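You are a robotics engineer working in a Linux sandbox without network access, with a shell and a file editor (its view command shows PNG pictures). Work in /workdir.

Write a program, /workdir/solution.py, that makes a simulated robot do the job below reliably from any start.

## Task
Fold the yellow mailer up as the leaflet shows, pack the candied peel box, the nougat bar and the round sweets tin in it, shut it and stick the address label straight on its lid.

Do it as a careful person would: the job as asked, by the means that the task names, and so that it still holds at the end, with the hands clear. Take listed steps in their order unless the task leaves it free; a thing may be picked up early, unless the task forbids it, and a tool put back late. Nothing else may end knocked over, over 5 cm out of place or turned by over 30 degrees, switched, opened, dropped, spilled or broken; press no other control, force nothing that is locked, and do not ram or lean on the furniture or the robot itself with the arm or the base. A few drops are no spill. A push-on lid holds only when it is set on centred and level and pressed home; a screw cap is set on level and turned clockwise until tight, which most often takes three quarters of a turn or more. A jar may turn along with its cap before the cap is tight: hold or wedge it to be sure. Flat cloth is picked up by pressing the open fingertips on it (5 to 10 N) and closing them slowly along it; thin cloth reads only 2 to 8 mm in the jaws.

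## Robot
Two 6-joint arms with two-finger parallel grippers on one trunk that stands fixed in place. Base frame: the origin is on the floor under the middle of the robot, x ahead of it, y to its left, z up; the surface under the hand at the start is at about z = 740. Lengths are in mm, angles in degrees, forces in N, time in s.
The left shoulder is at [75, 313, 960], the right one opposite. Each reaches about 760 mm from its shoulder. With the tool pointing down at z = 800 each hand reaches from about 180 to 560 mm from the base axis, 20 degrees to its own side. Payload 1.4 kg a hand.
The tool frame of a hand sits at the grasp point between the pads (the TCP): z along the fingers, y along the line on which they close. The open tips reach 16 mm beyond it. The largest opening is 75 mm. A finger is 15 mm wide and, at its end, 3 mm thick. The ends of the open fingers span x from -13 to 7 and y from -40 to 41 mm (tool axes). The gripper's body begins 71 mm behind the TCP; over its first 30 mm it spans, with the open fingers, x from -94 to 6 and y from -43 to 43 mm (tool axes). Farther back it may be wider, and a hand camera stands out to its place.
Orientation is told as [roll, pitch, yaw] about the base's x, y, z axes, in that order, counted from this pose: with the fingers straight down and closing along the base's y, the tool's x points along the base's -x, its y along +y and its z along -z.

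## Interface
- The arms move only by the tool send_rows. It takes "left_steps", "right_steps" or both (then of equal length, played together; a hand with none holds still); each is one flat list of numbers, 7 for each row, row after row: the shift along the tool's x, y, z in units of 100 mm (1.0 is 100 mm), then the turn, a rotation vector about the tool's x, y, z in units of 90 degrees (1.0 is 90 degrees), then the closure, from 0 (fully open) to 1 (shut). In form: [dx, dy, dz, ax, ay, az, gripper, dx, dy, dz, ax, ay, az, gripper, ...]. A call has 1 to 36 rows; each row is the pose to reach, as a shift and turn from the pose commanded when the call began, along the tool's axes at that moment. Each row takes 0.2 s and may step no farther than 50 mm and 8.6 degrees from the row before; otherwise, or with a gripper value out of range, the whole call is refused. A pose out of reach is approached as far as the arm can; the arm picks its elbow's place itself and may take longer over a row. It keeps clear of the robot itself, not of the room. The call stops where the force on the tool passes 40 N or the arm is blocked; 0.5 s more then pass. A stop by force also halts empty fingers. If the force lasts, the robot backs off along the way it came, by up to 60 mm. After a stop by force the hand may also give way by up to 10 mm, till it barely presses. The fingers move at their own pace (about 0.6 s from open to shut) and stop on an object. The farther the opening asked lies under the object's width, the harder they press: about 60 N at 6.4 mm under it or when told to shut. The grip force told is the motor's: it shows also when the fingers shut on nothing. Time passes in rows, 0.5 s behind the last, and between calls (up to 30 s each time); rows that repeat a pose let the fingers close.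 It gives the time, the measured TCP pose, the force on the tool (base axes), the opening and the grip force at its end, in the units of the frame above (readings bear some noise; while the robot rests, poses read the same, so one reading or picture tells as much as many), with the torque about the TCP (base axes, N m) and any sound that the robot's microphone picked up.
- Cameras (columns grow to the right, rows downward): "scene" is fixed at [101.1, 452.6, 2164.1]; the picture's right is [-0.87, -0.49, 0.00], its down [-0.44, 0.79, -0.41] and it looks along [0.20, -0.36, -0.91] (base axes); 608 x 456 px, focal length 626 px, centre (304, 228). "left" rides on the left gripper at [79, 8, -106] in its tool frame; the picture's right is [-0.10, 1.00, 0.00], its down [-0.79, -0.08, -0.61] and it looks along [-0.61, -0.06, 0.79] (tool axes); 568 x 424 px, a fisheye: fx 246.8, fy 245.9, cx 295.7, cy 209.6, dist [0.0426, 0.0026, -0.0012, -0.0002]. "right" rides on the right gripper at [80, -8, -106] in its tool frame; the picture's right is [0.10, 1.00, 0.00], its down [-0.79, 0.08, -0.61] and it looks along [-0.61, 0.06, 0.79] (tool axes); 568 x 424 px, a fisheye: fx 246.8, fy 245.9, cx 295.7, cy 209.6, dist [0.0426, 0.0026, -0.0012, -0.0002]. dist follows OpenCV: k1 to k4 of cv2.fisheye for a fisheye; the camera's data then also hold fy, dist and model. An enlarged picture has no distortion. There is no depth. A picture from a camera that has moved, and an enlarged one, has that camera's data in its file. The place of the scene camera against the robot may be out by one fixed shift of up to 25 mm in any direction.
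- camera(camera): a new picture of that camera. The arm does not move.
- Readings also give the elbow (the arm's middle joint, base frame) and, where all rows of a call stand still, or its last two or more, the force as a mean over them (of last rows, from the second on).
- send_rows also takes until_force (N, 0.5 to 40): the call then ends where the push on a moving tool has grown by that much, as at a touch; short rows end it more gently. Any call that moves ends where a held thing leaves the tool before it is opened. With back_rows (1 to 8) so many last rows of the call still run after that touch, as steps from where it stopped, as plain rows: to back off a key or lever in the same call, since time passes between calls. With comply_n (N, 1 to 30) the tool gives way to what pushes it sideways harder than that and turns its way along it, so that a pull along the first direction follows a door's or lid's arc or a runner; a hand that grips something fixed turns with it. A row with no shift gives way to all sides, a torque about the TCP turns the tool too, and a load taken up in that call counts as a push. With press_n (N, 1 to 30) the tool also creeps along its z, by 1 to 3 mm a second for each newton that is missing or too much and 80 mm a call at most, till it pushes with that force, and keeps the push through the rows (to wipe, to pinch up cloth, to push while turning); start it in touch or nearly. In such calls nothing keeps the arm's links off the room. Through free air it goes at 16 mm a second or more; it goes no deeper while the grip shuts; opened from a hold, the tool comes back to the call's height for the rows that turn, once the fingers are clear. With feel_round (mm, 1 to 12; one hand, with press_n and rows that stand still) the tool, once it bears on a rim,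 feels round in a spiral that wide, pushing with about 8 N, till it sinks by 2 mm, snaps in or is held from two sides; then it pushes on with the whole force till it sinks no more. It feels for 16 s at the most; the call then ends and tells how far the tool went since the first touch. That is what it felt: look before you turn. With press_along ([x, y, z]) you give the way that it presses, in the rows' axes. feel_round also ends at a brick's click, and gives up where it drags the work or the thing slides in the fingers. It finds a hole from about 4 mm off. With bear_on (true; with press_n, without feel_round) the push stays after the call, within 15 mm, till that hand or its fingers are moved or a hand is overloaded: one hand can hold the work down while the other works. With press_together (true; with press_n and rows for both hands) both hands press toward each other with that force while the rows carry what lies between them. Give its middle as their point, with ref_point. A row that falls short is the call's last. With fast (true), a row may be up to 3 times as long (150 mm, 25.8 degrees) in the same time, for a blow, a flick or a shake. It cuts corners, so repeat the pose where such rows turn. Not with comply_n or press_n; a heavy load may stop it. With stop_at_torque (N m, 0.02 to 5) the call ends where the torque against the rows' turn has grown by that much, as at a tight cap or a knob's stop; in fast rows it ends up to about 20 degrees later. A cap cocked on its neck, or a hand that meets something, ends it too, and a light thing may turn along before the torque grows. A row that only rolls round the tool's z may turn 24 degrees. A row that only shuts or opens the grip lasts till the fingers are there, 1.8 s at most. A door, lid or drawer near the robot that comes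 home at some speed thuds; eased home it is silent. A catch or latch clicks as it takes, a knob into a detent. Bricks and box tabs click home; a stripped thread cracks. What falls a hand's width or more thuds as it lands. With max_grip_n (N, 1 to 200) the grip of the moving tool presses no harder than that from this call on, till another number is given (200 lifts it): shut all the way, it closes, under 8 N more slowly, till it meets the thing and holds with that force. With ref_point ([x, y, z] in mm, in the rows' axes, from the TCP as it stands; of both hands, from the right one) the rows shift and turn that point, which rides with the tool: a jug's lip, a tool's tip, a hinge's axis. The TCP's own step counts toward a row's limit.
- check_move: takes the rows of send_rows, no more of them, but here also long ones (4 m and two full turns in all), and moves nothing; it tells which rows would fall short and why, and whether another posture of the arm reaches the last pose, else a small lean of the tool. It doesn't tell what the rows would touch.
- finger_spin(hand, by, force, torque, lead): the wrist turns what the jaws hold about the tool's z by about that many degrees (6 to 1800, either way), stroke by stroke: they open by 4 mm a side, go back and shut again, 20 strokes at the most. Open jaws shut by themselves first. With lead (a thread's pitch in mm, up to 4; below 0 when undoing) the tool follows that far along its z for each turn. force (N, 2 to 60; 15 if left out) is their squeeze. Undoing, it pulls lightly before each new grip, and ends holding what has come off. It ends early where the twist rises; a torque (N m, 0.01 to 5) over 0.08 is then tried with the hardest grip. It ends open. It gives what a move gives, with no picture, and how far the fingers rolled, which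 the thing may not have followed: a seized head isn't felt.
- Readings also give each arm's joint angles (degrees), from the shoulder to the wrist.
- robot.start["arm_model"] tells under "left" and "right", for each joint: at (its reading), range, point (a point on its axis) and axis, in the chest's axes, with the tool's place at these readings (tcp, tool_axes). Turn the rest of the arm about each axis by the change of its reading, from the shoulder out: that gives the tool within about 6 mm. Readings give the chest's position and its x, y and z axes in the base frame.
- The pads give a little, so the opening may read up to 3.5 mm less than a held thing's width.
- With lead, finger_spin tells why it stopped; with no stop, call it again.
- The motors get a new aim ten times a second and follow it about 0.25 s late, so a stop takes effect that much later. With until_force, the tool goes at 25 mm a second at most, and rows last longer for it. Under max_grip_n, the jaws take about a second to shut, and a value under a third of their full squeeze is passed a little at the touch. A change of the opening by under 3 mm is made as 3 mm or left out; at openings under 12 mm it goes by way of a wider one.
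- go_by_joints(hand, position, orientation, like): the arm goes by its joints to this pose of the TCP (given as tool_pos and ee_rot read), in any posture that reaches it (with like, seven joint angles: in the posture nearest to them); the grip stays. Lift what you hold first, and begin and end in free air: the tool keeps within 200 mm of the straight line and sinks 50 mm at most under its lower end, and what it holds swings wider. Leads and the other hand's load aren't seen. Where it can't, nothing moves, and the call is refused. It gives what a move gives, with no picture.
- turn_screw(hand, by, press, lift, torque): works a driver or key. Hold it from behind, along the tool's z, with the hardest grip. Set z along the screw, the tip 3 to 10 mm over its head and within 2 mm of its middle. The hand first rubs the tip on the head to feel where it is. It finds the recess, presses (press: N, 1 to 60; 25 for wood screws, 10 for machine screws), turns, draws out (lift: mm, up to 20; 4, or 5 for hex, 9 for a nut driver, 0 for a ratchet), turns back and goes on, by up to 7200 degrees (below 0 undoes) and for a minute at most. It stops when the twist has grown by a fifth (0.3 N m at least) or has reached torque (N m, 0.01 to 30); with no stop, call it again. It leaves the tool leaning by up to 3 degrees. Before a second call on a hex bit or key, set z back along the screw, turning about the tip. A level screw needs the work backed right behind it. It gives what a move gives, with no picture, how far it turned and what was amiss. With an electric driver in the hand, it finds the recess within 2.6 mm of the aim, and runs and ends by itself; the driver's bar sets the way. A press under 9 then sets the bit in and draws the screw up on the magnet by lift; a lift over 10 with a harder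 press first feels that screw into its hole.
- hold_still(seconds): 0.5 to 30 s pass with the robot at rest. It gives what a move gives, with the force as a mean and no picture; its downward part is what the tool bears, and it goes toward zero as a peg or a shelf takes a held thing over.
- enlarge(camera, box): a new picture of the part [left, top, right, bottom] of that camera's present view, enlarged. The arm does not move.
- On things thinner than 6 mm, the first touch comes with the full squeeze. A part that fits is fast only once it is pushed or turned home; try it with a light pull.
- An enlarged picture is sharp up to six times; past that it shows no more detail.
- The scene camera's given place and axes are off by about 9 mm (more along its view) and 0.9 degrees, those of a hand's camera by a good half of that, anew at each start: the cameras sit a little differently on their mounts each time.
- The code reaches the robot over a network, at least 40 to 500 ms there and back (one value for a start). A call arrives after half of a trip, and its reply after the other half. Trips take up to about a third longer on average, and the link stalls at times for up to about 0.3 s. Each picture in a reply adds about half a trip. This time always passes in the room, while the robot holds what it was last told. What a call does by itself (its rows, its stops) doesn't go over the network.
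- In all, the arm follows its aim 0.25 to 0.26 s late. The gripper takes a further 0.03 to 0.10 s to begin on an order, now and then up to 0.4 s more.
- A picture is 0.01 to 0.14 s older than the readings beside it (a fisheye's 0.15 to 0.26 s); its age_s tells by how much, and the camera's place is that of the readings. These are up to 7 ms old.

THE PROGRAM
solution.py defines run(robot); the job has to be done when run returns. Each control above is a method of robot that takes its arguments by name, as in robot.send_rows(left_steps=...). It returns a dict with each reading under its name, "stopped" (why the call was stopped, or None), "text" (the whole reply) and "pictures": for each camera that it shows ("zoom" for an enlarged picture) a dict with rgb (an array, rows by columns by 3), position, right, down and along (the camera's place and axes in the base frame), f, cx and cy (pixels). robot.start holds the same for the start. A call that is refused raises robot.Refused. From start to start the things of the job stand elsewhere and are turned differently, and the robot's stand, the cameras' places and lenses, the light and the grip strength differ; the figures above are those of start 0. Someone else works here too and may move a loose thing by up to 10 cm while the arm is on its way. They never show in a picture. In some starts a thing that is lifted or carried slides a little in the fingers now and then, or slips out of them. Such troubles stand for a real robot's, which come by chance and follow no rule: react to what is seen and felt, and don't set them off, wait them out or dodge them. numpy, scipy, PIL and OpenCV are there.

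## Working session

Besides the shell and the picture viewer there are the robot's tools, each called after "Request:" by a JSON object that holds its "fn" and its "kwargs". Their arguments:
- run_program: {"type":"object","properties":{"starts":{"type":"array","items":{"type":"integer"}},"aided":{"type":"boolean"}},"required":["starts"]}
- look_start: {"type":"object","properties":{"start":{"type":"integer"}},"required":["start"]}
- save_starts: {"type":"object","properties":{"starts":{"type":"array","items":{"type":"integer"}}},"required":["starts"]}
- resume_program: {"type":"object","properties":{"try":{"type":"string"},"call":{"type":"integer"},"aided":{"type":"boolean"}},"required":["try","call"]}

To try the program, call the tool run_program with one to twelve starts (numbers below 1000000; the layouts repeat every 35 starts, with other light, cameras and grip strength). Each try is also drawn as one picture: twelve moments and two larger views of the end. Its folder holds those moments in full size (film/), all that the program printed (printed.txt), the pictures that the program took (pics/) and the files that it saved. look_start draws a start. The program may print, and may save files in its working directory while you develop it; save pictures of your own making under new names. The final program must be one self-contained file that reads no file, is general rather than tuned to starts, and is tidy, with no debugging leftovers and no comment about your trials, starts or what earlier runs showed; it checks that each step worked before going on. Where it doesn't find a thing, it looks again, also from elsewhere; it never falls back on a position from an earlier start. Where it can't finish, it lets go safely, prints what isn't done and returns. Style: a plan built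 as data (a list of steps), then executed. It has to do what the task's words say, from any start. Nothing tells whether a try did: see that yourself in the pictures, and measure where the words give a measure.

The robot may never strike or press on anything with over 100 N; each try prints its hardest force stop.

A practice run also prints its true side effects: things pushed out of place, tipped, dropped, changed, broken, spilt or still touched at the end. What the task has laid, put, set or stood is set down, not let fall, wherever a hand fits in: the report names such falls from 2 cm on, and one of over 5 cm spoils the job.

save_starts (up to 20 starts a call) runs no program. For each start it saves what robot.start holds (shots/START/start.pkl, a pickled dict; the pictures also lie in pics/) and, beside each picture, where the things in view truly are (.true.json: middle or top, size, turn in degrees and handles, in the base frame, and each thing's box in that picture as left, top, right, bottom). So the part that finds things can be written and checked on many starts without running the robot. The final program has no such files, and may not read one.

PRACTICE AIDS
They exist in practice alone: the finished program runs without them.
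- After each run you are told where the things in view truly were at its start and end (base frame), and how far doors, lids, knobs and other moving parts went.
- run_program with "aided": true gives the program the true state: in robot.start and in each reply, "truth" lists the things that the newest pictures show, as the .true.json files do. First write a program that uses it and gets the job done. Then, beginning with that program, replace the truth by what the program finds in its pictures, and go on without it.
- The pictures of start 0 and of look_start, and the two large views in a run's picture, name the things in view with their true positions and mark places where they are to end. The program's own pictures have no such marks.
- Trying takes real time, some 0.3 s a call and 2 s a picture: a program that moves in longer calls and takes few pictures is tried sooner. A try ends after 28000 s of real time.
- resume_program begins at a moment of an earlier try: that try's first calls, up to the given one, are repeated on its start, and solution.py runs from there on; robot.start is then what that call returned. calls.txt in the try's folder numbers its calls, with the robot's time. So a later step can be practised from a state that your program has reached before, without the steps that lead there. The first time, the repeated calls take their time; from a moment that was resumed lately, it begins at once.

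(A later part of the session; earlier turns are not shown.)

```bash
cd /workdir; ls; wc -l dev/*.py; cat solution.py
```

```text
dev
dev_ctx10_backup
dev_ctx11_backup
dev_ctx9_backup
lg.sh
lk.sh
pics
runs
shots
solution.py
start0
    25 dev/base.py
   383 dev/ctl.py
    50 dev/dry.py
    36 dev/dryall.py
    13 dev/drysol.py
     8 dev/ed.py
    31 dev/fake.py
   337 dev/fold.py
    41 dev/geo.py
   134 dev/goods.py
   125 dev/harness.py
    87 dev/kin.py
   146 dev/label.py
   173 dev/lid.py
   170 dev/mailer.py
    14 dev/offl.py
    77 dev/plan.py
    14 dev/show.py
     9 dev/stats.py
   179 dev/steps.py
   122 dev/things.py
   155 dev/vis.py
  2329 total
import sys; sys.path.insert(0,'/workdir/dev')
from steps import *
from harness import execute
def run(robot):
    execute(robot,Rig,PLAN)
```

```bash
cd /workdir; cat dev/fold.py
```

```text
from mailer import *
from harness import note, log, note_thing, note_sight, save

HAND = {1: 'right', -1: 'left'}
UP = np.array([0, 0, 1.])


def see(rig, **guesses):
    """Look at the mailer. For each crease that has moved, give the angle that it should have, and how far off that may be."""
    state = rig.mailer.state
    angles = {name: state.get(name, 0) if angle is None else angle for name, (angle, _) in guesses.items()}
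    for lost in (False, True, True):
        state.update(angles)
        if lost:
            locate(rig, 115, {})
        before = rig.mailer.pose
        share = locate(rig, 20, {name: span for name, (_, span) in guesses.items()})
        rig.box = rig.mailer.pose
        note_sight(rig, guesses, share)
        if share > 0.3 and distance(before, rig.box)[0] < 24:
            return state
    raise Trouble('the mailer is not to be seen')


def placed(rig, ways):
    """Waypoints given in the mailer's frame, in the base frame."""
    ways = [w if isinstance(w, Way) else Way(w) for w in ways]
    return [w._replace(pose=rig.box @ w.pose, force=rig.box[:3, :3] @ np.array(w.force, float)) for w in ways]


def go(rig, side, ways, speed=70, settle=0, **options):
    rig.move(speed, settle, options, **{HAND[side]: placed(rig, ways)})


def raised(T, height):
    return rigid(p=[0, 0, height]) @ T


def moved(T, u=0., v=0., z=0.):
    return rigid(p=[u, v, z]) @ T


def travel(rig, side, poses, gap):
    rig.reach(220, 45, {'max_grip_n': 40}, **{HAND[side]: [Way(P, gap=gap) for P in rig.route(HAND[side], *(rig.box @ T for T in poses))]})


def fly(rig, side, pose, gap, height=60, within=1.5, out=0, via=()):
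    """Go through free air to a pose in the mailer's frame, coming in from `height` above it and `out` to the side."""
    travel(rig, side, [*via, moved(pose, side * out, 0, height)], gap)
    rig.reach(110, within, **{HAND[side]: rig.box @ pose})


def leave(rig, side, height=70, out=30):
    arm = rig.arm[HAND[side]]
    rig.move(120, **{arm.hand: [arm.goal, rigid(p=rig.box[:3, 0] * side * out + UP * height) @ arm.goal]})


def park(rig, *sides):
    rig.move(250, **{HAND[side]: rig.route(HAND[side], park_pose(HAND[side])) for side in sides})


def room(rig, side, poses):
    return min(rig.arm[HAND[side]].margin(rig.box @ T) for T in poses)


def hold_base(rig, side, force=22):
    """Press the base on the table with both fingertips."""
    arm = rig.arm[HAND[side]]
    arm.point = np.array([6, 0, 16.])
    at = lambda z: hand_pose([side * 50, 4, z], [side, 0, 0], side * 35, -7, arm.point)
    fly(rig, side, at(22), 30, 70, 2.5, 0, [moved(at(22), side * 130, -15, 90)])
    go(rig, side, [at(1), Way(at(1), -force * UP)], 30)


def let_go_base(rig, side):
    T = inv(rig.box) @ rig.arm[HAND[side]].goal
    go(rig, side, [T, moved(T, 0, 0, 15), moved(T, side * 40, -5, 90), moved(T, side * 170, -15, 110)], 120)


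def hold_flap(rig, side, v=0, force=24):
    """Press the flat side wall on the table, clear of all that the front and back walls sweep."""
    rig.arm[HAND[side]].point = TIP
    at = lambda z: aim([side * 155, v, z], side, 28)
    fly(rig, side, at(28), 0, within=2.5)
    go(rig, side, [at(3), Way(at(3), -force * UP)], 30)


def slide(rig, path, at, push):
    """Slide the mailer through these poses between the shut fingers of both hands. `at(side, off, z)` is a hand's pose `off` the
    mailer and `z` higher, and `push(side)` its push."""
    both = lambda ways: {hand: placed(rig, ways(side)) for side, hand in HAND.items()}
    for arm in rig.arm.values():
        arm.point = TIP
    rig.reach(220, 45, **{hand: [Way(P, gap=0) for P in rig.route(hand, rig.box @ at(side, 9, 90))] for side, hand in HAND.items()})
    rig.reach(110, 2.5, **both(lambda side: [at(side, 7, 18)]))
    rig.move(28, 1, **both(lambda side: [at(side, 7, 0), Way(at(side, 7, 0), push(side) * UP), Way(at(side, 0, 0), push(side))]))
    note(rig, 'pressed')
    paths = {}
    for side, hand in HAND.items():
        poses = [T @ at(side, 0, 0) for T in (rig.box, between(rig.box, path[0], 0.2), *path)]
        ahead = np.diff([T[:3, 3] for T in poses], axis=0)
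        paths[hand] = [Way(T, (T @ inv(at(side, 0, 0)))[:3, :3] @ push(side) + (0.3 - 0.3 * push(side)[2]) * d / max(np.linalg.norm(d), 2))
                       for T, d in zip(poses[1:], ahead)]
    rig.move(45, 2, **paths)
    rig.box = rig.mailer.pose = path[-1]
    note(rig, 'lag')
    rig.move(1, 3, **both(lambda side: [Way(at(side, 0, 0.8), push(side) * [0.4, 0.4, 0])]))
    note(rig, 'slid')
    rig.move(90, **both(lambda side: [at(side, 5, 1), at(side, 12, 40), at(side, 12, 100)]))
    park(rig, 1, -1)


def slide_blank(rig, target, far):
    """Slide the flat blank by two of its inner corners, so that no part of it gets farther from the robot than `far`."""
    path = [between(rig.box, target, t) for t in (0.25, 0.5, 0.75, 1)]
    path = [moved(T, min(far - apply(T, BLANK)[:, 0].max(), 0)) for T in path]
    corner = lambda way: lambda side, off, z: hand_pose([side * (143.5 + off), way * side * (57.5 + off), z], [side, 0, 0])
    way = max((1, -1), key=lambda way: min(12, *(rig.arm[HAND[side]].margin(T @ corner(way)(side, 9, z)) for side in HAND for z in (0, 90)
                                                 for T in (rig.box, target))) - way * untwist(inv(rig.box) @ target)[5] / 100)
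    slide(rig, path, corner(way), lambda side: np.array([-side * 2.2, -way * side * 1.2, -3]))


def peel(rig, mirrors, pivot, out, straight, squeeze, weight, top):
    """Raise a flat flap: one fingertip holds the card at the crease, the other finger's pad takes the flap's edge along. The places are
    given for the mailer's right half, and `mirrors` tells which halves will do. The hand does it that can lean farthest."""
    def pose(mirror, lean, z=CARD):
        way, edge = np.array([mirror * out[0], out[1], 0.]), np.array([mirror * straight[0], straight[1], 0.])
        inner = np.array([0, -(OPEN / 2 + 1.2) * np.sign(np.cross(-UP, edge) @ way), 16])
        return hand_pose([mirror * pivot[0], pivot[1], z], edge, *(-lean * way[:2]), inner), inner, way
    spare = {(lean, s, m): room(rig, s, [pose(m, -2)[0], pose(m, lean)[0]])
             for s in HAND for m in mirrors if s == m or len(mirrors) == 1 for lean in range(20, top + 1, 5)}
    top, side, mirror = max(spare, key=lambda how: how[0] + 100 * min(spare[how] - 7, 0) + spare[how] / 100 + 6 * how[1] * how[2])
    arm, at = rig.arm[HAND[side]], lambda lean, z=CARD: pose(mirror, lean, z)[0]
    _, inner, way = pose(mirror, 0)
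    push = -weight * UP - 2 * way
    arm.point = inner * [1, 0.4, 1]
    travel(rig, side, [moved(at(5, 90), *-35 * way), moved(at(0, 45), *-20 * way)], OPEN)
    rig.reach(90, 1, **{arm.hand: rig.box @ at(-2, 22)})
    go(rig, side, [Way(at(-2), -2 * UP), Way(at(-2), -0.7 * weight * UP)], 30, 1)
    note(rig, 'down', [arm.hand])
    go(rig, side, [Way(at(-2), push, 0)], 30, 4, max_grip_n=squeeze)
    arm.point = inner
    note(rig, 'shut', [arm.hand])
    top = top if arm.width > 58 else 10
    go(rig, side, [Way(at(lean), push) for lean in np.linspace(0, top, 6)], 45, 2 if top > 45 else 25)
    held = arm.width > 58
    note(rig, f'top {top}', [arm.hand])
    go(rig, side, [Way(at(top), push, OPEN)], 40, 2)
    go(rig, side, [at(top, 5), at(top - 3, 30), at(max(top - 15, 20), 80)], 120)
    park(rig, side)
    return held


def polar(angle, r):
    return r * np.cos(np.radians(angle)), r * np.sin(np.radians(angle))


def back_wall_pose(side, angle):
    """The shut fingers behind the lid: at first under its far corner, and once it is upright with their tips on its face."""
    along = np.interp(angle, [15, 50, 90, 130, 145], [178, 164, 146, 118, 102])
    behind = np.interp(angle, [15, 50, 90, 130], [40, 31, 7, 6])
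    (a, b), (c, d) = polar(angle, along), polar(angle - 90, behind)
    return aim([side * np.interp(angle, [15, 35], [50, 38]), 54 + a + c + np.interp(angle, [15, 75], [17, 0]), b + d + 1.4], side,
               np.interp(angle, [15, 35, 100, 160], [42, 50, 50, 35]), np.interp(angle, [30, 75], [-30, 0]), np.interp(angle, [110, 160], [0, 50]))


def fold_back_wall(rig, side, top=147):
    arm = rig.arm[HAND[side]]
    arm.point = TIP
    at = lambda u, z: aim([side * u, 251, z], side, 40, -30)
    way = lambda a: Way(back_wall_pose(side, a), (0, *polar(a + 90, 1.5)))
    fly(rig, side, at(86, 9), 0, 110, 2.5)
    go(rig, side, [at(60, 8)], 50); note(rig, 'under', [arm.hand])
    go(rig, side, [way(a) for a in (20, 28, 35, 50, 60, 70, 80, 90, 100, 110, 120, 130, 138, top)], 80, 2); note(rig, 'top')
    rig.wait(25); note(rig, 'dwelt')
    back = [back_wall_pose(side, a) for a in (138, 125, 110, 95)]
    go(rig, side, back + [aim([side * 60, 85, 150], side, 50), aim([side * 175, 100, 170], side, 50)], 110); note(rig, 'off')


def front_wall_way(side, angle):
    """The outer finger's pad on the front wall's edge, and from upright on its tip on the wall's face."""
    v, z = np.array([np.interp(angle, [8, 20, 40, 60, 90, 120, 150, 170], row) for row in
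                     ([-126, -122, -110, -90, -57, -27, -5, 2], [2.5, 13, 35, 51, 56, 52, 32, 12])])
    gap = np.interp(angle, [110, 150], [36, 14])
    return Way(hand_pose([-side * 35, v, z], [side, 0, 0], side * 28, np.interp(angle, [0, 90], [-18, -12]), [6, side * gap / 2, 16]), gap=gap)


def fold_front_wall(rig, side, start, top=145):
    arm = rig.arm[HAND[side]]
    arm.point = np.array([6, side * 18, 16.])
    first = front_wall_way(side, start)
    fly(rig, side, rigid(p=[0, -14, 0]) @ raised(first.pose, max(6 - apply(first.pose, arm.point)[2], 0)), first.gap, 70, 2)
    note(rig, 'beside', [arm.hand])
    go(rig, side, [front_wall_way(side, a)._replace(force=(0, *polar(90 - a, 2.5)) if a > 45 else (0, 2, 1.5)) for a in (start, 40, 60, 90, 120, top) if a >= start], 50, 2); note(rig, 'top')
    rig.wait(25); note(rig, 'dwelt')
    go(rig, side, [front_wall_way(side, a) for a in (120, 90)] + [rigid(p=[0, -25, 30]) @ front_wall_way(side, 90).pose], 90); note(rig, 'off')
    leave(rig, side, 50, 60)


def push_away(rig, x):
    """Push the blank away from the robot by the raised ends of its side walls."""
    at = lambda side, v, z: hand_pose([side * 224, v, z], [side, 0, 0])
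    far = x - rig.box[0, 3]
    for hand in HANDS:
        rig.arm[hand].point = TIP
    rig.reach(220, 45, **{hand: [Way(P, gap=0) for P in rig.route(hand, rig.box @ at(side, -64, 90))] for side, hand in HAND.items()})
    rig.reach(110, 1.5, **{hand: rig.box @ at(side, -64, 7) for side, hand in HAND.items()})
    rig.move(50, 2, **{hand: placed(rig, [at(side, far - 53, 7)]) for side, hand in HAND.items()})
    rig.move(120, **{hand: placed(rig, [at(side, far - 62, 12), at(side, far - 66, 110)]) for side, hand in HAND.items()})
    rig.mailer.state['x'] = x
    rig.box = rig.mailer.pose


def ear_pose(side, end, wall, angle, off=0.):
    """The shut fingertips on the outer face of an ear that stands at this angle to its wall."""
    (c, s), (a, b) = polar(wall, 1), polar(angle, 1)
    up, inward, out = np.array([0, end * c, s]), np.array([0, -end * s, c]), np.array([side, 0, 0])
    height, radius = np.interp(angle, [100, 150], [26, 18]), np.interp(angle, [0, 50, 110, 150], [36, 33, 33, 35])
    tip = [side * 84.9, end * 54, 1.4] + height * up + radius * (a * out + b * inward) + (6.5 + off) * (b * out - a * inward)
    turn = np.interp(angle, [0, 30, 60, 90, 120, 150], [0, 0, -12, -25, -35, -42] if end > 0 else [-5, -9, -14, -18, -18, -18])
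    return aim(tip, side, 50 - off / 2, turn)


def bend(rig, side, pose, axis, angles, force):
    """Sweep a flap round its crease. The push turns with the flap, and is made up for what the fingertip lags. Tells whether it got there."""
    arm, size = rig.arm[HAND[side]], np.linalg.norm(force)
    ahead = lambda angle: rot(axis, angle) @ force / np.linalg.norm(force)
    for first, last in zip(angles, angles[1:]):
        part, way = np.linspace(first, last, 3), rig.box[:3, :3] @ ahead(last)
        for _ in range(4):
            go(rig, side, [Way(pose(a), size * ahead(a)) for a in part], 60, 2)
            lag = arm.lag @ way
            note(rig, f'bend {last} F {size:.1f}', [arm.hand])
            if abs(lag) > 6:
                size = np.clip(size + 0.7 * lag / (way @ arm.softness @ way), 1.5, 9)
            if lag < 6:
                break
            part = part[-1:]
    return lag < 12


def fold_ear(rig, side, end, top=158):
    """Sweep an ear round with the shut fingers, far enough for it to stay square to its wall."""
    arm = rig.arm[HAND[side]]
    arm.point = TIP
    wall = rig.mailer.state['B' if end > 0 else 'F']
    at = lambda angle, off=0.: ear_pose(side, end, wall + np.interp(angle, [0, 60, 130], [3, 3, -7]), angle, off)
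    fly(rig, side, moved(at(0, 14), side * 28, 0, 30), 0, 60, 4)
    rig.reach(90, 2.5, **{arm.hand: rig.box @ at(0, 14)})
    swept = bend(rig, side, at, (0, 0, -side * end), (0, 40, 80, 120, top), (0, -1.6 * end, 0))
    rig.wait(2)
    go(rig, side, [at(a) for a in (140, 120, 100, 80)] + [aim([side * 125, end * 5, 50], side, 50, -15), aim([side * 175, 0, 85], side, 50, -5)], 110); note(rig, 'ear off', [arm.hand])
    return swept


def set_upright(rig, side):
    """Push the back and front walls upright again, after their ears have drawn them outward."""
    arm, state = rig.arm[HAND[side]], rig.mailer.state
    arm.point = TIP
    back = lambda u, v: aim([side * u, v, 100], side, 50, np.interp(v, [62, 130], [4, -16]))
    front = lambda v: hand_pose([side * 55, v, 55], [side, 0, 0], side * 28, -14)
    far = 86 + 100 / np.tan(np.radians(state['B']))
    go(rig, side, [back(205, 40), back(190, far), back(160, far)], 140)
    go(rig, side, [back(66, far), Way(back(66, far - 20), (0, -1, 0)), Way(back(66, 57), (0, -1, 0))], 70, 3); note(rig, 'B upright', [arm.hand])
    go(rig, side, [back(66, 95), back(175, 100), back(205, 90), back(205, -20)], 120); note(rig, 'off', [arm.hand])
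    far = -80 - 55 / np.tan(np.radians(state['F']))
    fly(rig, side, front(far), 0, 45, 6, 90)
    go(rig, side, [Way(front(far + 15), (0, 1, 0)), Way(front(-56), (0, 1, 0))], 70, 3); note(rig, 'F upright', [arm.hand])
    go(rig, side, [front(-85), moved(front(-90), side * 60, 0, 45), moved(front(-60), side * 160, 0, 45)], 120); note(rig, 'off', [arm.hand])


ROLL_PATH = [(247, 7, 20, 0), (235, 7, 20, 0), (225, 24, 28, 0), (201, 53, 40, 0), (169, 91, 45, 20), (122, 113, 48, 60), (85, 113, 48, 75), (62, 107, 48, 75),
             (46, 96, 42, 74), (39, 75, 30, 67), (44, 52, 15, 55), (56, 36, 5, 39), (70, 29, 0, 23)]


def roll_way(side, u, z, lean, gap):
    return Way(hand_pose([side * u, -4, z], [0, -1, 0], side * lean, np.interp(u, [120, 220], [-30, -20]), [0, side * gap / 2, 16]), gap=gap)


def roll_side(rig, side):
    """Raise a side wall, roll its inner wall over the ears and pinch the tabs into their slots."""
    arm = rig.arm[HAND[side]]
    arm.point = TIP
    ways = [roll_way(side, *p) for p in ROLL_PATH]
    fly(rig, side, ways[0].pose, 0, 70, 1.5)
    steps = np.diff(np.array(ROLL_PATH)[:, :2], axis=0)
    ways = [way._replace(force=1.2 * np.array([side * d[0], 0, d[1]]) / np.linalg.norm(d)) for way, d in zip(ways[1:], steps)]
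    for part in (ways[:5], ways[5:7], ways[7:9], ways[9:11], ways[11:]):
        go(rig, side, part, 60, 1); note(rig, 'roll', [arm.hand])




PALM = np.array([6, 0, -60.])


def wall_pose(side, z, lean=0.):
    """The jaws astride a side wall, with the edge of the palm at this height; `lean` swings the fingertips outward."""
    return hand_pose([side * 84.5, -41, z], [0, -1, 0], -side * lean, -27, PALM)


def press_wall(rig, side, force, gap=None, rows=0, lean=0., **options):
    go(rig, side, [Way(wall_pose(side, 77, lean), -force * UP, gap)], 30, rows, **options)
    note(rig, f'press {force:.0f} {gap} {lean}', [HAND[side]])


def lock_wall(rig, side):
    """Press the rolled wall's top with the palm, while a light pinch keeps its tabs over their slots; tells whether they clicked."""
    clicks, rig.arm[HAND[side]].point = rig.clicks, PALM
    go(rig, side, [Way(wall_pose(side, 88), gap=15), Way(wall_pose(side, 77), -3 * UP)], 30)
    for wanted, pinch in ((31, 3), (33, 2.2), (34, 4.5), (34, 3)):
        press_wall(rig, side, 3, 0, 10, max_grip_n=pinch)
        press_wall(rig, side, 20)
        force = wanted - 2
        for gap in [0] * 7 + [13] * 4:
            if rig.clicks == clicks:
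                press_wall(rig, side, force, gap, 5)
                force = np.clip(force + 0.6 * (wanted - np.linalg.norm(rig.reply[HAND[side] + '_force'])), wanted - 6, wanted + 3)
        if rig.clicks > clicks:
            press_wall(rig, side, force, 13, 25)
        press_wall(rig, side, 3)
        if rig.clicks > clicks:
            return True
    return False


def drag(rig, side, target):
    """From astride a locked side wall: grip it and slide the box to this pose."""
    go(rig, side, [Way(wall_pose(side, 76), gap=0)], 30, 5, max_grip_n=20)
    rig.box = rig.mailer.pose = target
    rig.reach(60, 3, **{HAND[side]: rig.box @ wall_pose(side, 76)})


def let_go_wall(rig, side):
    go(rig, side, [wall_pose(side, 77)], 30)
    go(rig, side, [Way(wall_pose(side, 78), gap=34)], 30, 2)
    go(rig, side, [wall_pose(side, 110), moved(wall_pose(side, 165), 0, -15)], 110)
```

```bash
cd /workdir; cat dev/steps.py; cat dev/harness.py
```

```text
from label import *

NAME = {1: 'r', -1: 'l'}


def calibrate_arms(rig):
    if not survey(rig):
        return False
    log('misfit', rig.debug['misfit'], len(rig.debug['tips']))
    rig.mailer = Mailer(rig.box)
    rig.split = colour_split(rig.zoom(apply(rig.box, BLANK), 14), rig.mailer)
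    return True


def measure_room(rig):
    """The room for folding lies between the board and the label's feeder, and as far back as the flat mailer reaches now."""
    board, label = find(rig, BOARD, -1), find(rig, LABEL, 1)
    park(rig, 1, -1)
    rig.left = apply(board, np.c_[BOARD.patches[1][1], np.zeros(4)])[:, 1].min()
    rig.right = apply(label, [(u, v, 0) for u in FEEDER[:, 0] for v in FEEDER[:, 1]])[:, 1].max()
    rig.far = apply(rig.box, BLANK)[:, 0].max()
    log('room', rig.left, rig.right, rig.far)
    return True


def within(value, low, high):
    return np.clip(value, low, high) if low < high else (low + high) / 2


def place_blank(rig, left, right, nearest):
    """Have the flat mailer lie square, with this much room to the left and right of its middle."""
    x, low, high = max(min(rig.far - 301, 344), nearest), rig.right + right, rig.left - left
    y = within(within(-10, rig.right + 305, rig.left - 280), low + 10, high - 10)
    for slack in (0, 2, 6, 10, 14):
        state = see(rig)
        if (-7 - slack / 2 < state['x'] - x < 16 + slack and low - slack < state['y'] < high + slack and abs(state['y'] - y) < 40
                and abs(state['yaw'] + 90) < 5 + slack / 4):
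            return
        slide_blank(rig, flat_pose(x, y, -90), max(rig.far, x + 301))
    raise Trouble('the flat mailer does not slide to its place')


def raise_flap(rig, name, room, *how):
    place_blank(rig, *room)
    held = peel(rig, *how)
    if name == 'B':
        see(rig, B=(12, 8), base=(8, 9))
        return held
    return see(rig, **{name: (15, 16)})[name] > 6 and held


def raise_back_wall(rig):
    hold_flap(rig, 1)
    rig.mailer.state['base'] = 0
    see(rig, B=(10, 11))
    fold_back_wall(rig, -1)
    leave(rig, 1)
    park(rig, 1, -1)
    return see(rig, B=(75, 30), lid=(0, 10))['B'] > 70


def make_room(rig):
    push_away(rig, 400)
    park(rig, 1, -1)
    return see(rig, B=(None, 6), lid=(None, 4))['x'] > 385


def raise_front_wall(rig):
    side = 1 if rig.box[1, 3] > 30 else -1
    hold_flap(rig, -side)
    fold_front_wall(rig, side, max(rig.mailer.state['F'] - 2, 8))
    leave(rig, -side)
    park(rig, 1, -1)
    return see(rig, F=(78, 30), B=(None, 10))['F'] > 70


def fold_first_ears(rig):
    hold_base(rig, 1)
    fold_ear(rig, -1, -1)
    fold_ear(rig, -1, 1)
    leave(rig, -1, 50, 90)
    see(rig, F=(72, 15), B=(62, 20), lfe=(88, 25), lbe=(85, 25))
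    set_upright(rig, -1)
    see(rig, F=(84, 10), B=(80, 10))
    return True


def lock_first_side(rig):
    roll_side(rig, -1)
    if not lock_wall(rig, -1):
        raise Trouble('the tabs of a side wall did not click into the base')
    rig.mailer.state.update(lO=90, lT=90, lI=90, lfe=90, lbe=90, F=87, B=87)
    let_go_base(rig, 1)
    park(rig, 1)
    see(rig, B=(87, 3))
    drag(rig, -1, flat_pose(400, max(rig.right + 330, 10), -90))
    press_wall(rig, -1, 22, rows=3, lean=4)
    see(rig, B=(87, 3))
    return True


def fold_second_ears(rig):
    fold_ear(rig, 1, -1)
    fold_ear(rig, 1, 1)
    park(rig, 1)
    see(rig, B=(87, 4), rfe=(88, 25), rbe=(85, 25))
    return True


def lock_second_side(rig):
    roll_side(rig, 1)
    if not lock_wall(rig, 1):
        raise Trouble('the tabs of a side wall did not click into the base')
    rig.mailer.state.update(rO=90, rT=90, rI=90, rfe=90, rbe=90, F=90, B=90)
    let_go_wall(rig, 1)
    park(rig, 1)
    drag(rig, -1, flat_pose(392, 15, -90))
    let_go_wall(rig, -1)
    park(rig, -1)
    see(rig, B=(90, 2), lid=(0, 5), lW=(0, 15), rW=(0, 15))
    return True


def fold_lid_flaps(rig):
    hold_lid(rig, -1)
    fold_tuck(rig, 1)
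    fold_wing(rig, 1)
    hold_front(rig, 1)
    let_go_lid(rig, -1)
    fold_wing(rig, -1)
    let_go_front(rig, 1)
    park(rig, 1, -1)
    see(rig, lid=(0, 10), tuck=(89, 25), lW=(90, 25), rW=(90, 25))
    return True


def close_lid(rig):
    hold_wall_top(rig, 1)
    if rig.mailer.state['lid'] < 25:
        tip_lid(rig, -1)
    shut_lid(rig, -1)
    go(rig, 1, [wall_top_pose(1, 77), moved(wall_top_pose(1, 110), 40)])
    park(rig, 1, -1)
    rig.mailer.state.update(tuck=95, lW=90, rW=90)
    return see_lid(rig, 75, 35) > 65


def latch_lid(rig):
    for force in (28, 33):
        press_lid_home(rig, -1, force)
        park(rig, -1)
        if see_lid(rig, 85, 12) > 85:
            return True
    return False


PLAN = [
    ('calibrate the arms on the flat mailer', calibrate_arms),
    ('find room for folding', measure_room),
    ('lift the left side flap', raise_flap, 'lI', (256, 246, 330), [-1], (168.5, 0), (1, 0), (0, -1), 8, 15, 45),
    ('lift the right side flap', raise_flap, 'rI', (218, 281, 330), [1], (168.5, 0), (1, 0), (0, -1), 8, 15, 45),
    ('lift the front wall', raise_flap, 'F', (230, 246, 344), [1, -1], (45, -56), (0, -1), (1, 0), 11, 18, 55),
    ('lift the back wall', raise_flap, 'B', (260, 250, 322), [1, -1], (108, 52), (0, 1), (1, 0), 15, 23, 55),
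    ('fold the back wall up', raise_back_wall),
    ('make room at the front wall', make_room),
    ('fold the front wall up', raise_front_wall),
    ('fold the left ears in', fold_first_ears),
    ('roll and lock the left side wall', lock_first_side),
    ('fold the right ears in', fold_second_ears),
    ('roll and lock the right side wall', lock_second_side),
    ('pack the round sweets tin', pack, SWEETS_TIN),
    ('pack the candied peel box', pack, PEEL_BOX),
    ('pack the nougat bar', pack, NOUGAT_BAR),
    ("fold the lid's wings and tuck flap in", fold_lid_flaps),
    ('tuck the lid in', close_lid),
    ('press the lid home', latch_lid),
    ('lay the address label on the lid', stick_label),
    ('press the label down', press_label),
]
"""Dev only: logs calls, saves the rig's state after each step so a try can be resumed."""
import pickle, os, glob, time, traceback, numpy as np
np.set_printoptions(suppress=True, linewidth=220, precision=1)
LOG = None; FINE = False
def log(*a):
    print(*a, file=LOG, flush=True)
SHORT = {'front wall':'F','back wall':'B','right front ear':'rfe','left front ear':'lfe','right back ear':'rbe','left back ear':'lbe','right outer wall':'rO','left outer wall':'lO',
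 'right wall top':'rT','left wall top':'lT','right inner wall':'rI','left inner wall':'lI','right lid wing':'rW','left lid wing':'lW'}
def angles(truth):
    out = []
    for t in truth or []:
        n = t['name'].replace('yellow mailer ', '')
        if 'now' in t and abs(t['now']) > 1.6: out.append(f"{SHORT.get(n, n)}={t['now']:.{int(abs(t['now'])<10 or FINE)}f}")
        if t['name'] == 'yellow mailer': out.append(f"box={t['centre'][0]:.0f},{t['centre'][1]:.0f},{t['yaw']:.0f},t{t['tilt']}")
    return ' '.join(sorted(out))
class Spy:
    def __init__(s, robot, n=0):
        s._r, s.n, s.start, s.Refused, s.truth, s.t = robot, n, robot.start, robot.Refused, robot.start.get('truth'), 0
    def __getattr__(s, name):
        f = getattr(s._r, name)
        def call(**kw):
            s.n += 1
            r = f(**kw)
            s.truth = r.get('truth', s.truth); s.t = r.get('time_s', s.t)
            extra = [l for l in r['text'].split('\n') if not l.startswith(('time_s', 'left_', 'right_', 'chest', 'left joints', 'right joints', 'taken')) and 'times; it has' not in l and not l.startswith(('stops so far', 'stopped in row'))]
            if extra or r['stopped']: log(f'   !{s.n} {name}', r['stopped'], extra)
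            return r
        return call
def start(robot, Rig, state=None):
    global LOG
    LOG = open('log.txt', 'w')
    if state:
        run, n = state
        rig = pickle.load(open(glob.glob(f'/workdir/runs/{run}*/state_{n}.pkl')[0], 'rb'))
        rig.robot = Spy(robot, n); rig.__dict__.setdefault('clicks', 0)
        for a in rig.arm.values(): a.__dict__.setdefault('point', np.array([0, 0, 16.])); a.__dict__.setdefault('gap', 75 * (1 - a.__dict__.get('grip', 0)))
    else:
        rig = Rig(Spy(robot))
    return rig
def save(rig, name=''):
    spy = rig.robot; rig.robot = None; reply = rig.reply
    rig.reply = {k: v for k, v in reply.items() if k not in ('pictures', 'truth')}
    rig.view = rig.votes = None
    pickle.dump(rig, open(f'state_{spy.n}.pkl', 'wb')); rig.robot = spy
    log(f'== {name} call {spy.n} t={spy.t}', angles(spy.truth))
def note(rig, name='', hands=('left', 'right')):
    B = np.linalg.inv(rig.box); s = ''
    for h in hands:
        a = rig.arm[h]; p = B @ a.pose; g = B @ a.goal; tip = (p[:3, :3] @ a.point + p[:3, 3]).round(); lean = np.degrees(np.arctan2(-p[:2, 2], -p[2, 2]))
        V = lambda x: ','.join(f'{k:.0f}' for k in x)
        s += f" {h[0]}:({V(tip)}) e({V(tip - (g[:3, 3] + g[:3, :3] @ a.point))}) L({V(lean)}) w{a.width:.1f} f{np.linalg.norm(rig.reply[h + '_force']):.0f}"
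    log(f'{rig.robot.n} {name}{s} |', angles(rig.robot.truth), true_thing(rig, rig.watch) if getattr(rig, 'watch', None) else '')
DATA = []
def record(rig):
    r = rig.reply
    DATA.append({h: dict(told=a.told.copy(), q=a.q.copy(), F=r.get(h + '_mean force', r[h + '_force']), M=r[h + '_wrist_torque']) for h, a in rig.arm.items()})
    pickle.dump(DATA, open('data.pkl', 'wb'))
def snap(rig, name, half=200, centre=(0, 40, 40), hands=()):
    import cv2
    from kin import apply
    c = np.array(centre); 
    v = rig.zoom(apply(rig.box, [c + [a * half, b * half * .8, 0] for a in (-1, 1) for b in (-1, 1)]), 0)
    ims = [v.rgb] + [cv2.resize(rig.look(h).rgb, (611, 456)) for h in hands]
    im = np.ascontiguousarray(np.hstack(ims)[:, :, ::-1]); cv2.putText(im, f'{rig.robot.n} {name}', (5, 18), 0, .6, (255, 255, 255), 2)
    cv2.imwrite(f'snap_{rig.robot.n:04d}.png', im)
    note(rig, name)
def overlay(rig, name='', hands=()):
    import cv2
    v, m = rig.view, rig.mailer
    im = np.ascontiguousarray(v.rgb[:, :, ::-1]).copy()
    for c in m.corners(m.state, v.pose[:3, 3]): cv2.polylines(im, [np.round(v.project(c) * 16).astype(np.int32)], True, (255, 60, 0), 1, cv2.LINE_AA, 4)
    im = np.hstack([cv2.resize(im, (608, 456))] + [cv2.resize(rig.look(h).rgb[:, :, ::-1], (611, 456)) for h in hands])
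    cv2.putText(im, f'{rig.robot.n} {name}', (5, 18), 0, .6, (255, 255, 255), 2)
    cv2.imwrite(f'snap_{rig.robot.n:04d}.png', im)
def seen(rig, name='', pic=True, hands=(), **spans):
    from mailer import locate
    t = time.process_time(); q = locate(rig, **spans); s = rig.mailer.state
    log(f'{rig.robot.n} SEE {name} {q} {time.process_time()-t:.1f}s', ' '.join(f'{k}={s[k]:.1f}' for k in ['x', 'y', 'yaw', *spans]), '|', angles(rig.robot.truth))
    if pic: overlay(rig, name, hands)
def attach(rig):
    from mailer import Mailer, colour_split
    from kin import apply
    rig.mailer = Mailer(rig.box)
    rig.split = colour_split(rig.zoom(np.vstack(rig.mailer.corners(rig.mailer.state)), 14), rig.mailer); log('split', rig.split)

def note_sight(rig, spans, share):
    s = rig.mailer.state
    log(f'{rig.robot.n} SEE {share:.2f}', ' '.join(f'{k}={s[k]:.0f}' for k in ['x', 'y', 'yaw', *spans]), '|', angles(rig.robot.truth))
    v = rig.view; pickle.dump((dict(rgb=v.rgb, pose=v.pose, f=v.f, centre=v.centre, dist=v.dist), dict(s), spans, rig.split, rig.robot.truth), open(f'see_{rig.robot.n:04d}.pkl', 'wb'))
def true_thing(rig, name):
    return ' '.join(f"{t['centre'][0]:.0f},{t['centre'][1]:.0f},{t['foot_top_z'][0]:.0f}-{t['foot_top_z'][1]:.0f},y{t['yaw']:.0f},t{t['tilt']}" for t in rig.robot.truth or [] if t['name'].endswith(name) and 'foot_top_z' in t)
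def note_thing(rig, what, thing, pose, likeness):
    rig.watch = thing.name
    log(f'{rig.robot.n} THING {what} {thing.name[-6:]} {likeness:.2f}', ','.join(f'{x:.0f}' for x in (*pose[:3, 3], np.degrees(np.arctan2(pose[1, 0], pose[0, 0])))), '|', true_thing(rig, thing.name))
def execute(robot, Rig, PLAN, state=None, stop=99, tries=2, before=None):
    rig = start(robot, Rig, state); rig.__dict__.setdefault('done', 0)
    try:
        if before: before(rig)
        for k in range(rig.done, min(len(PLAN), stop)):
            what, step, *args = PLAN[k]
            for n in range(tries):
                if step(rig, *args): break
                log('FAILED', k, what)
            else:
                print('gave up', k, what); return
            rig.done = k + 1; rig.watch = None; save(rig, f'{k} {what}')
        print('all done')
    except Exception as e:
        log('FAILED', rig.done, traceback.format_exc()); print('stopped', rig.done, repr(e)[:100])
    return rig
def find_state(robot, prefix):
    """The saved state of that run which belongs to the moment where this resumed try begins."""
    import re
    best = (9, None)
    for f in glob.glob(f'/workdir/runs/{prefix}*/log.txt'):
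        for n, t in re.findall(r'^== .*call (\d+) t=([\d.]+)', open(f).read(), re.M):
            if abs(float(t) - robot.start['time_s']) < 8:
                old = pickle.load(open(f.replace('log.txt', f'state_{n}.pkl'), 'rb'))
                d = sum(np.abs(np.array(old.reply[h + '_joint angles']) - robot.start[h + '_joint angles']).sum() for h in ('left', 'right')) + abs(float(t) - robot.start['time_s'])
                best = min(best, (d, (f.split('/')[-2], int(n))))
    return best[1]
def note_miss(rig, misses):
    if LOG and max(misses.values()) > 13: log(f'   miss {rig.robot.n}', {h: rig.arm[h].lag.round() for h in misses})
def keep_view(rig, v, name):
    pickle.dump((dict(rgb=v.rgb, pose=v.pose, f=v.f, centre=v.centre, dist=v.dist), dict(rig.mailer.state), {}, rig.split, rig.robot.truth), open(f'view_{rig.robot.n:04d}_{name}.pkl', 'wb'))
```

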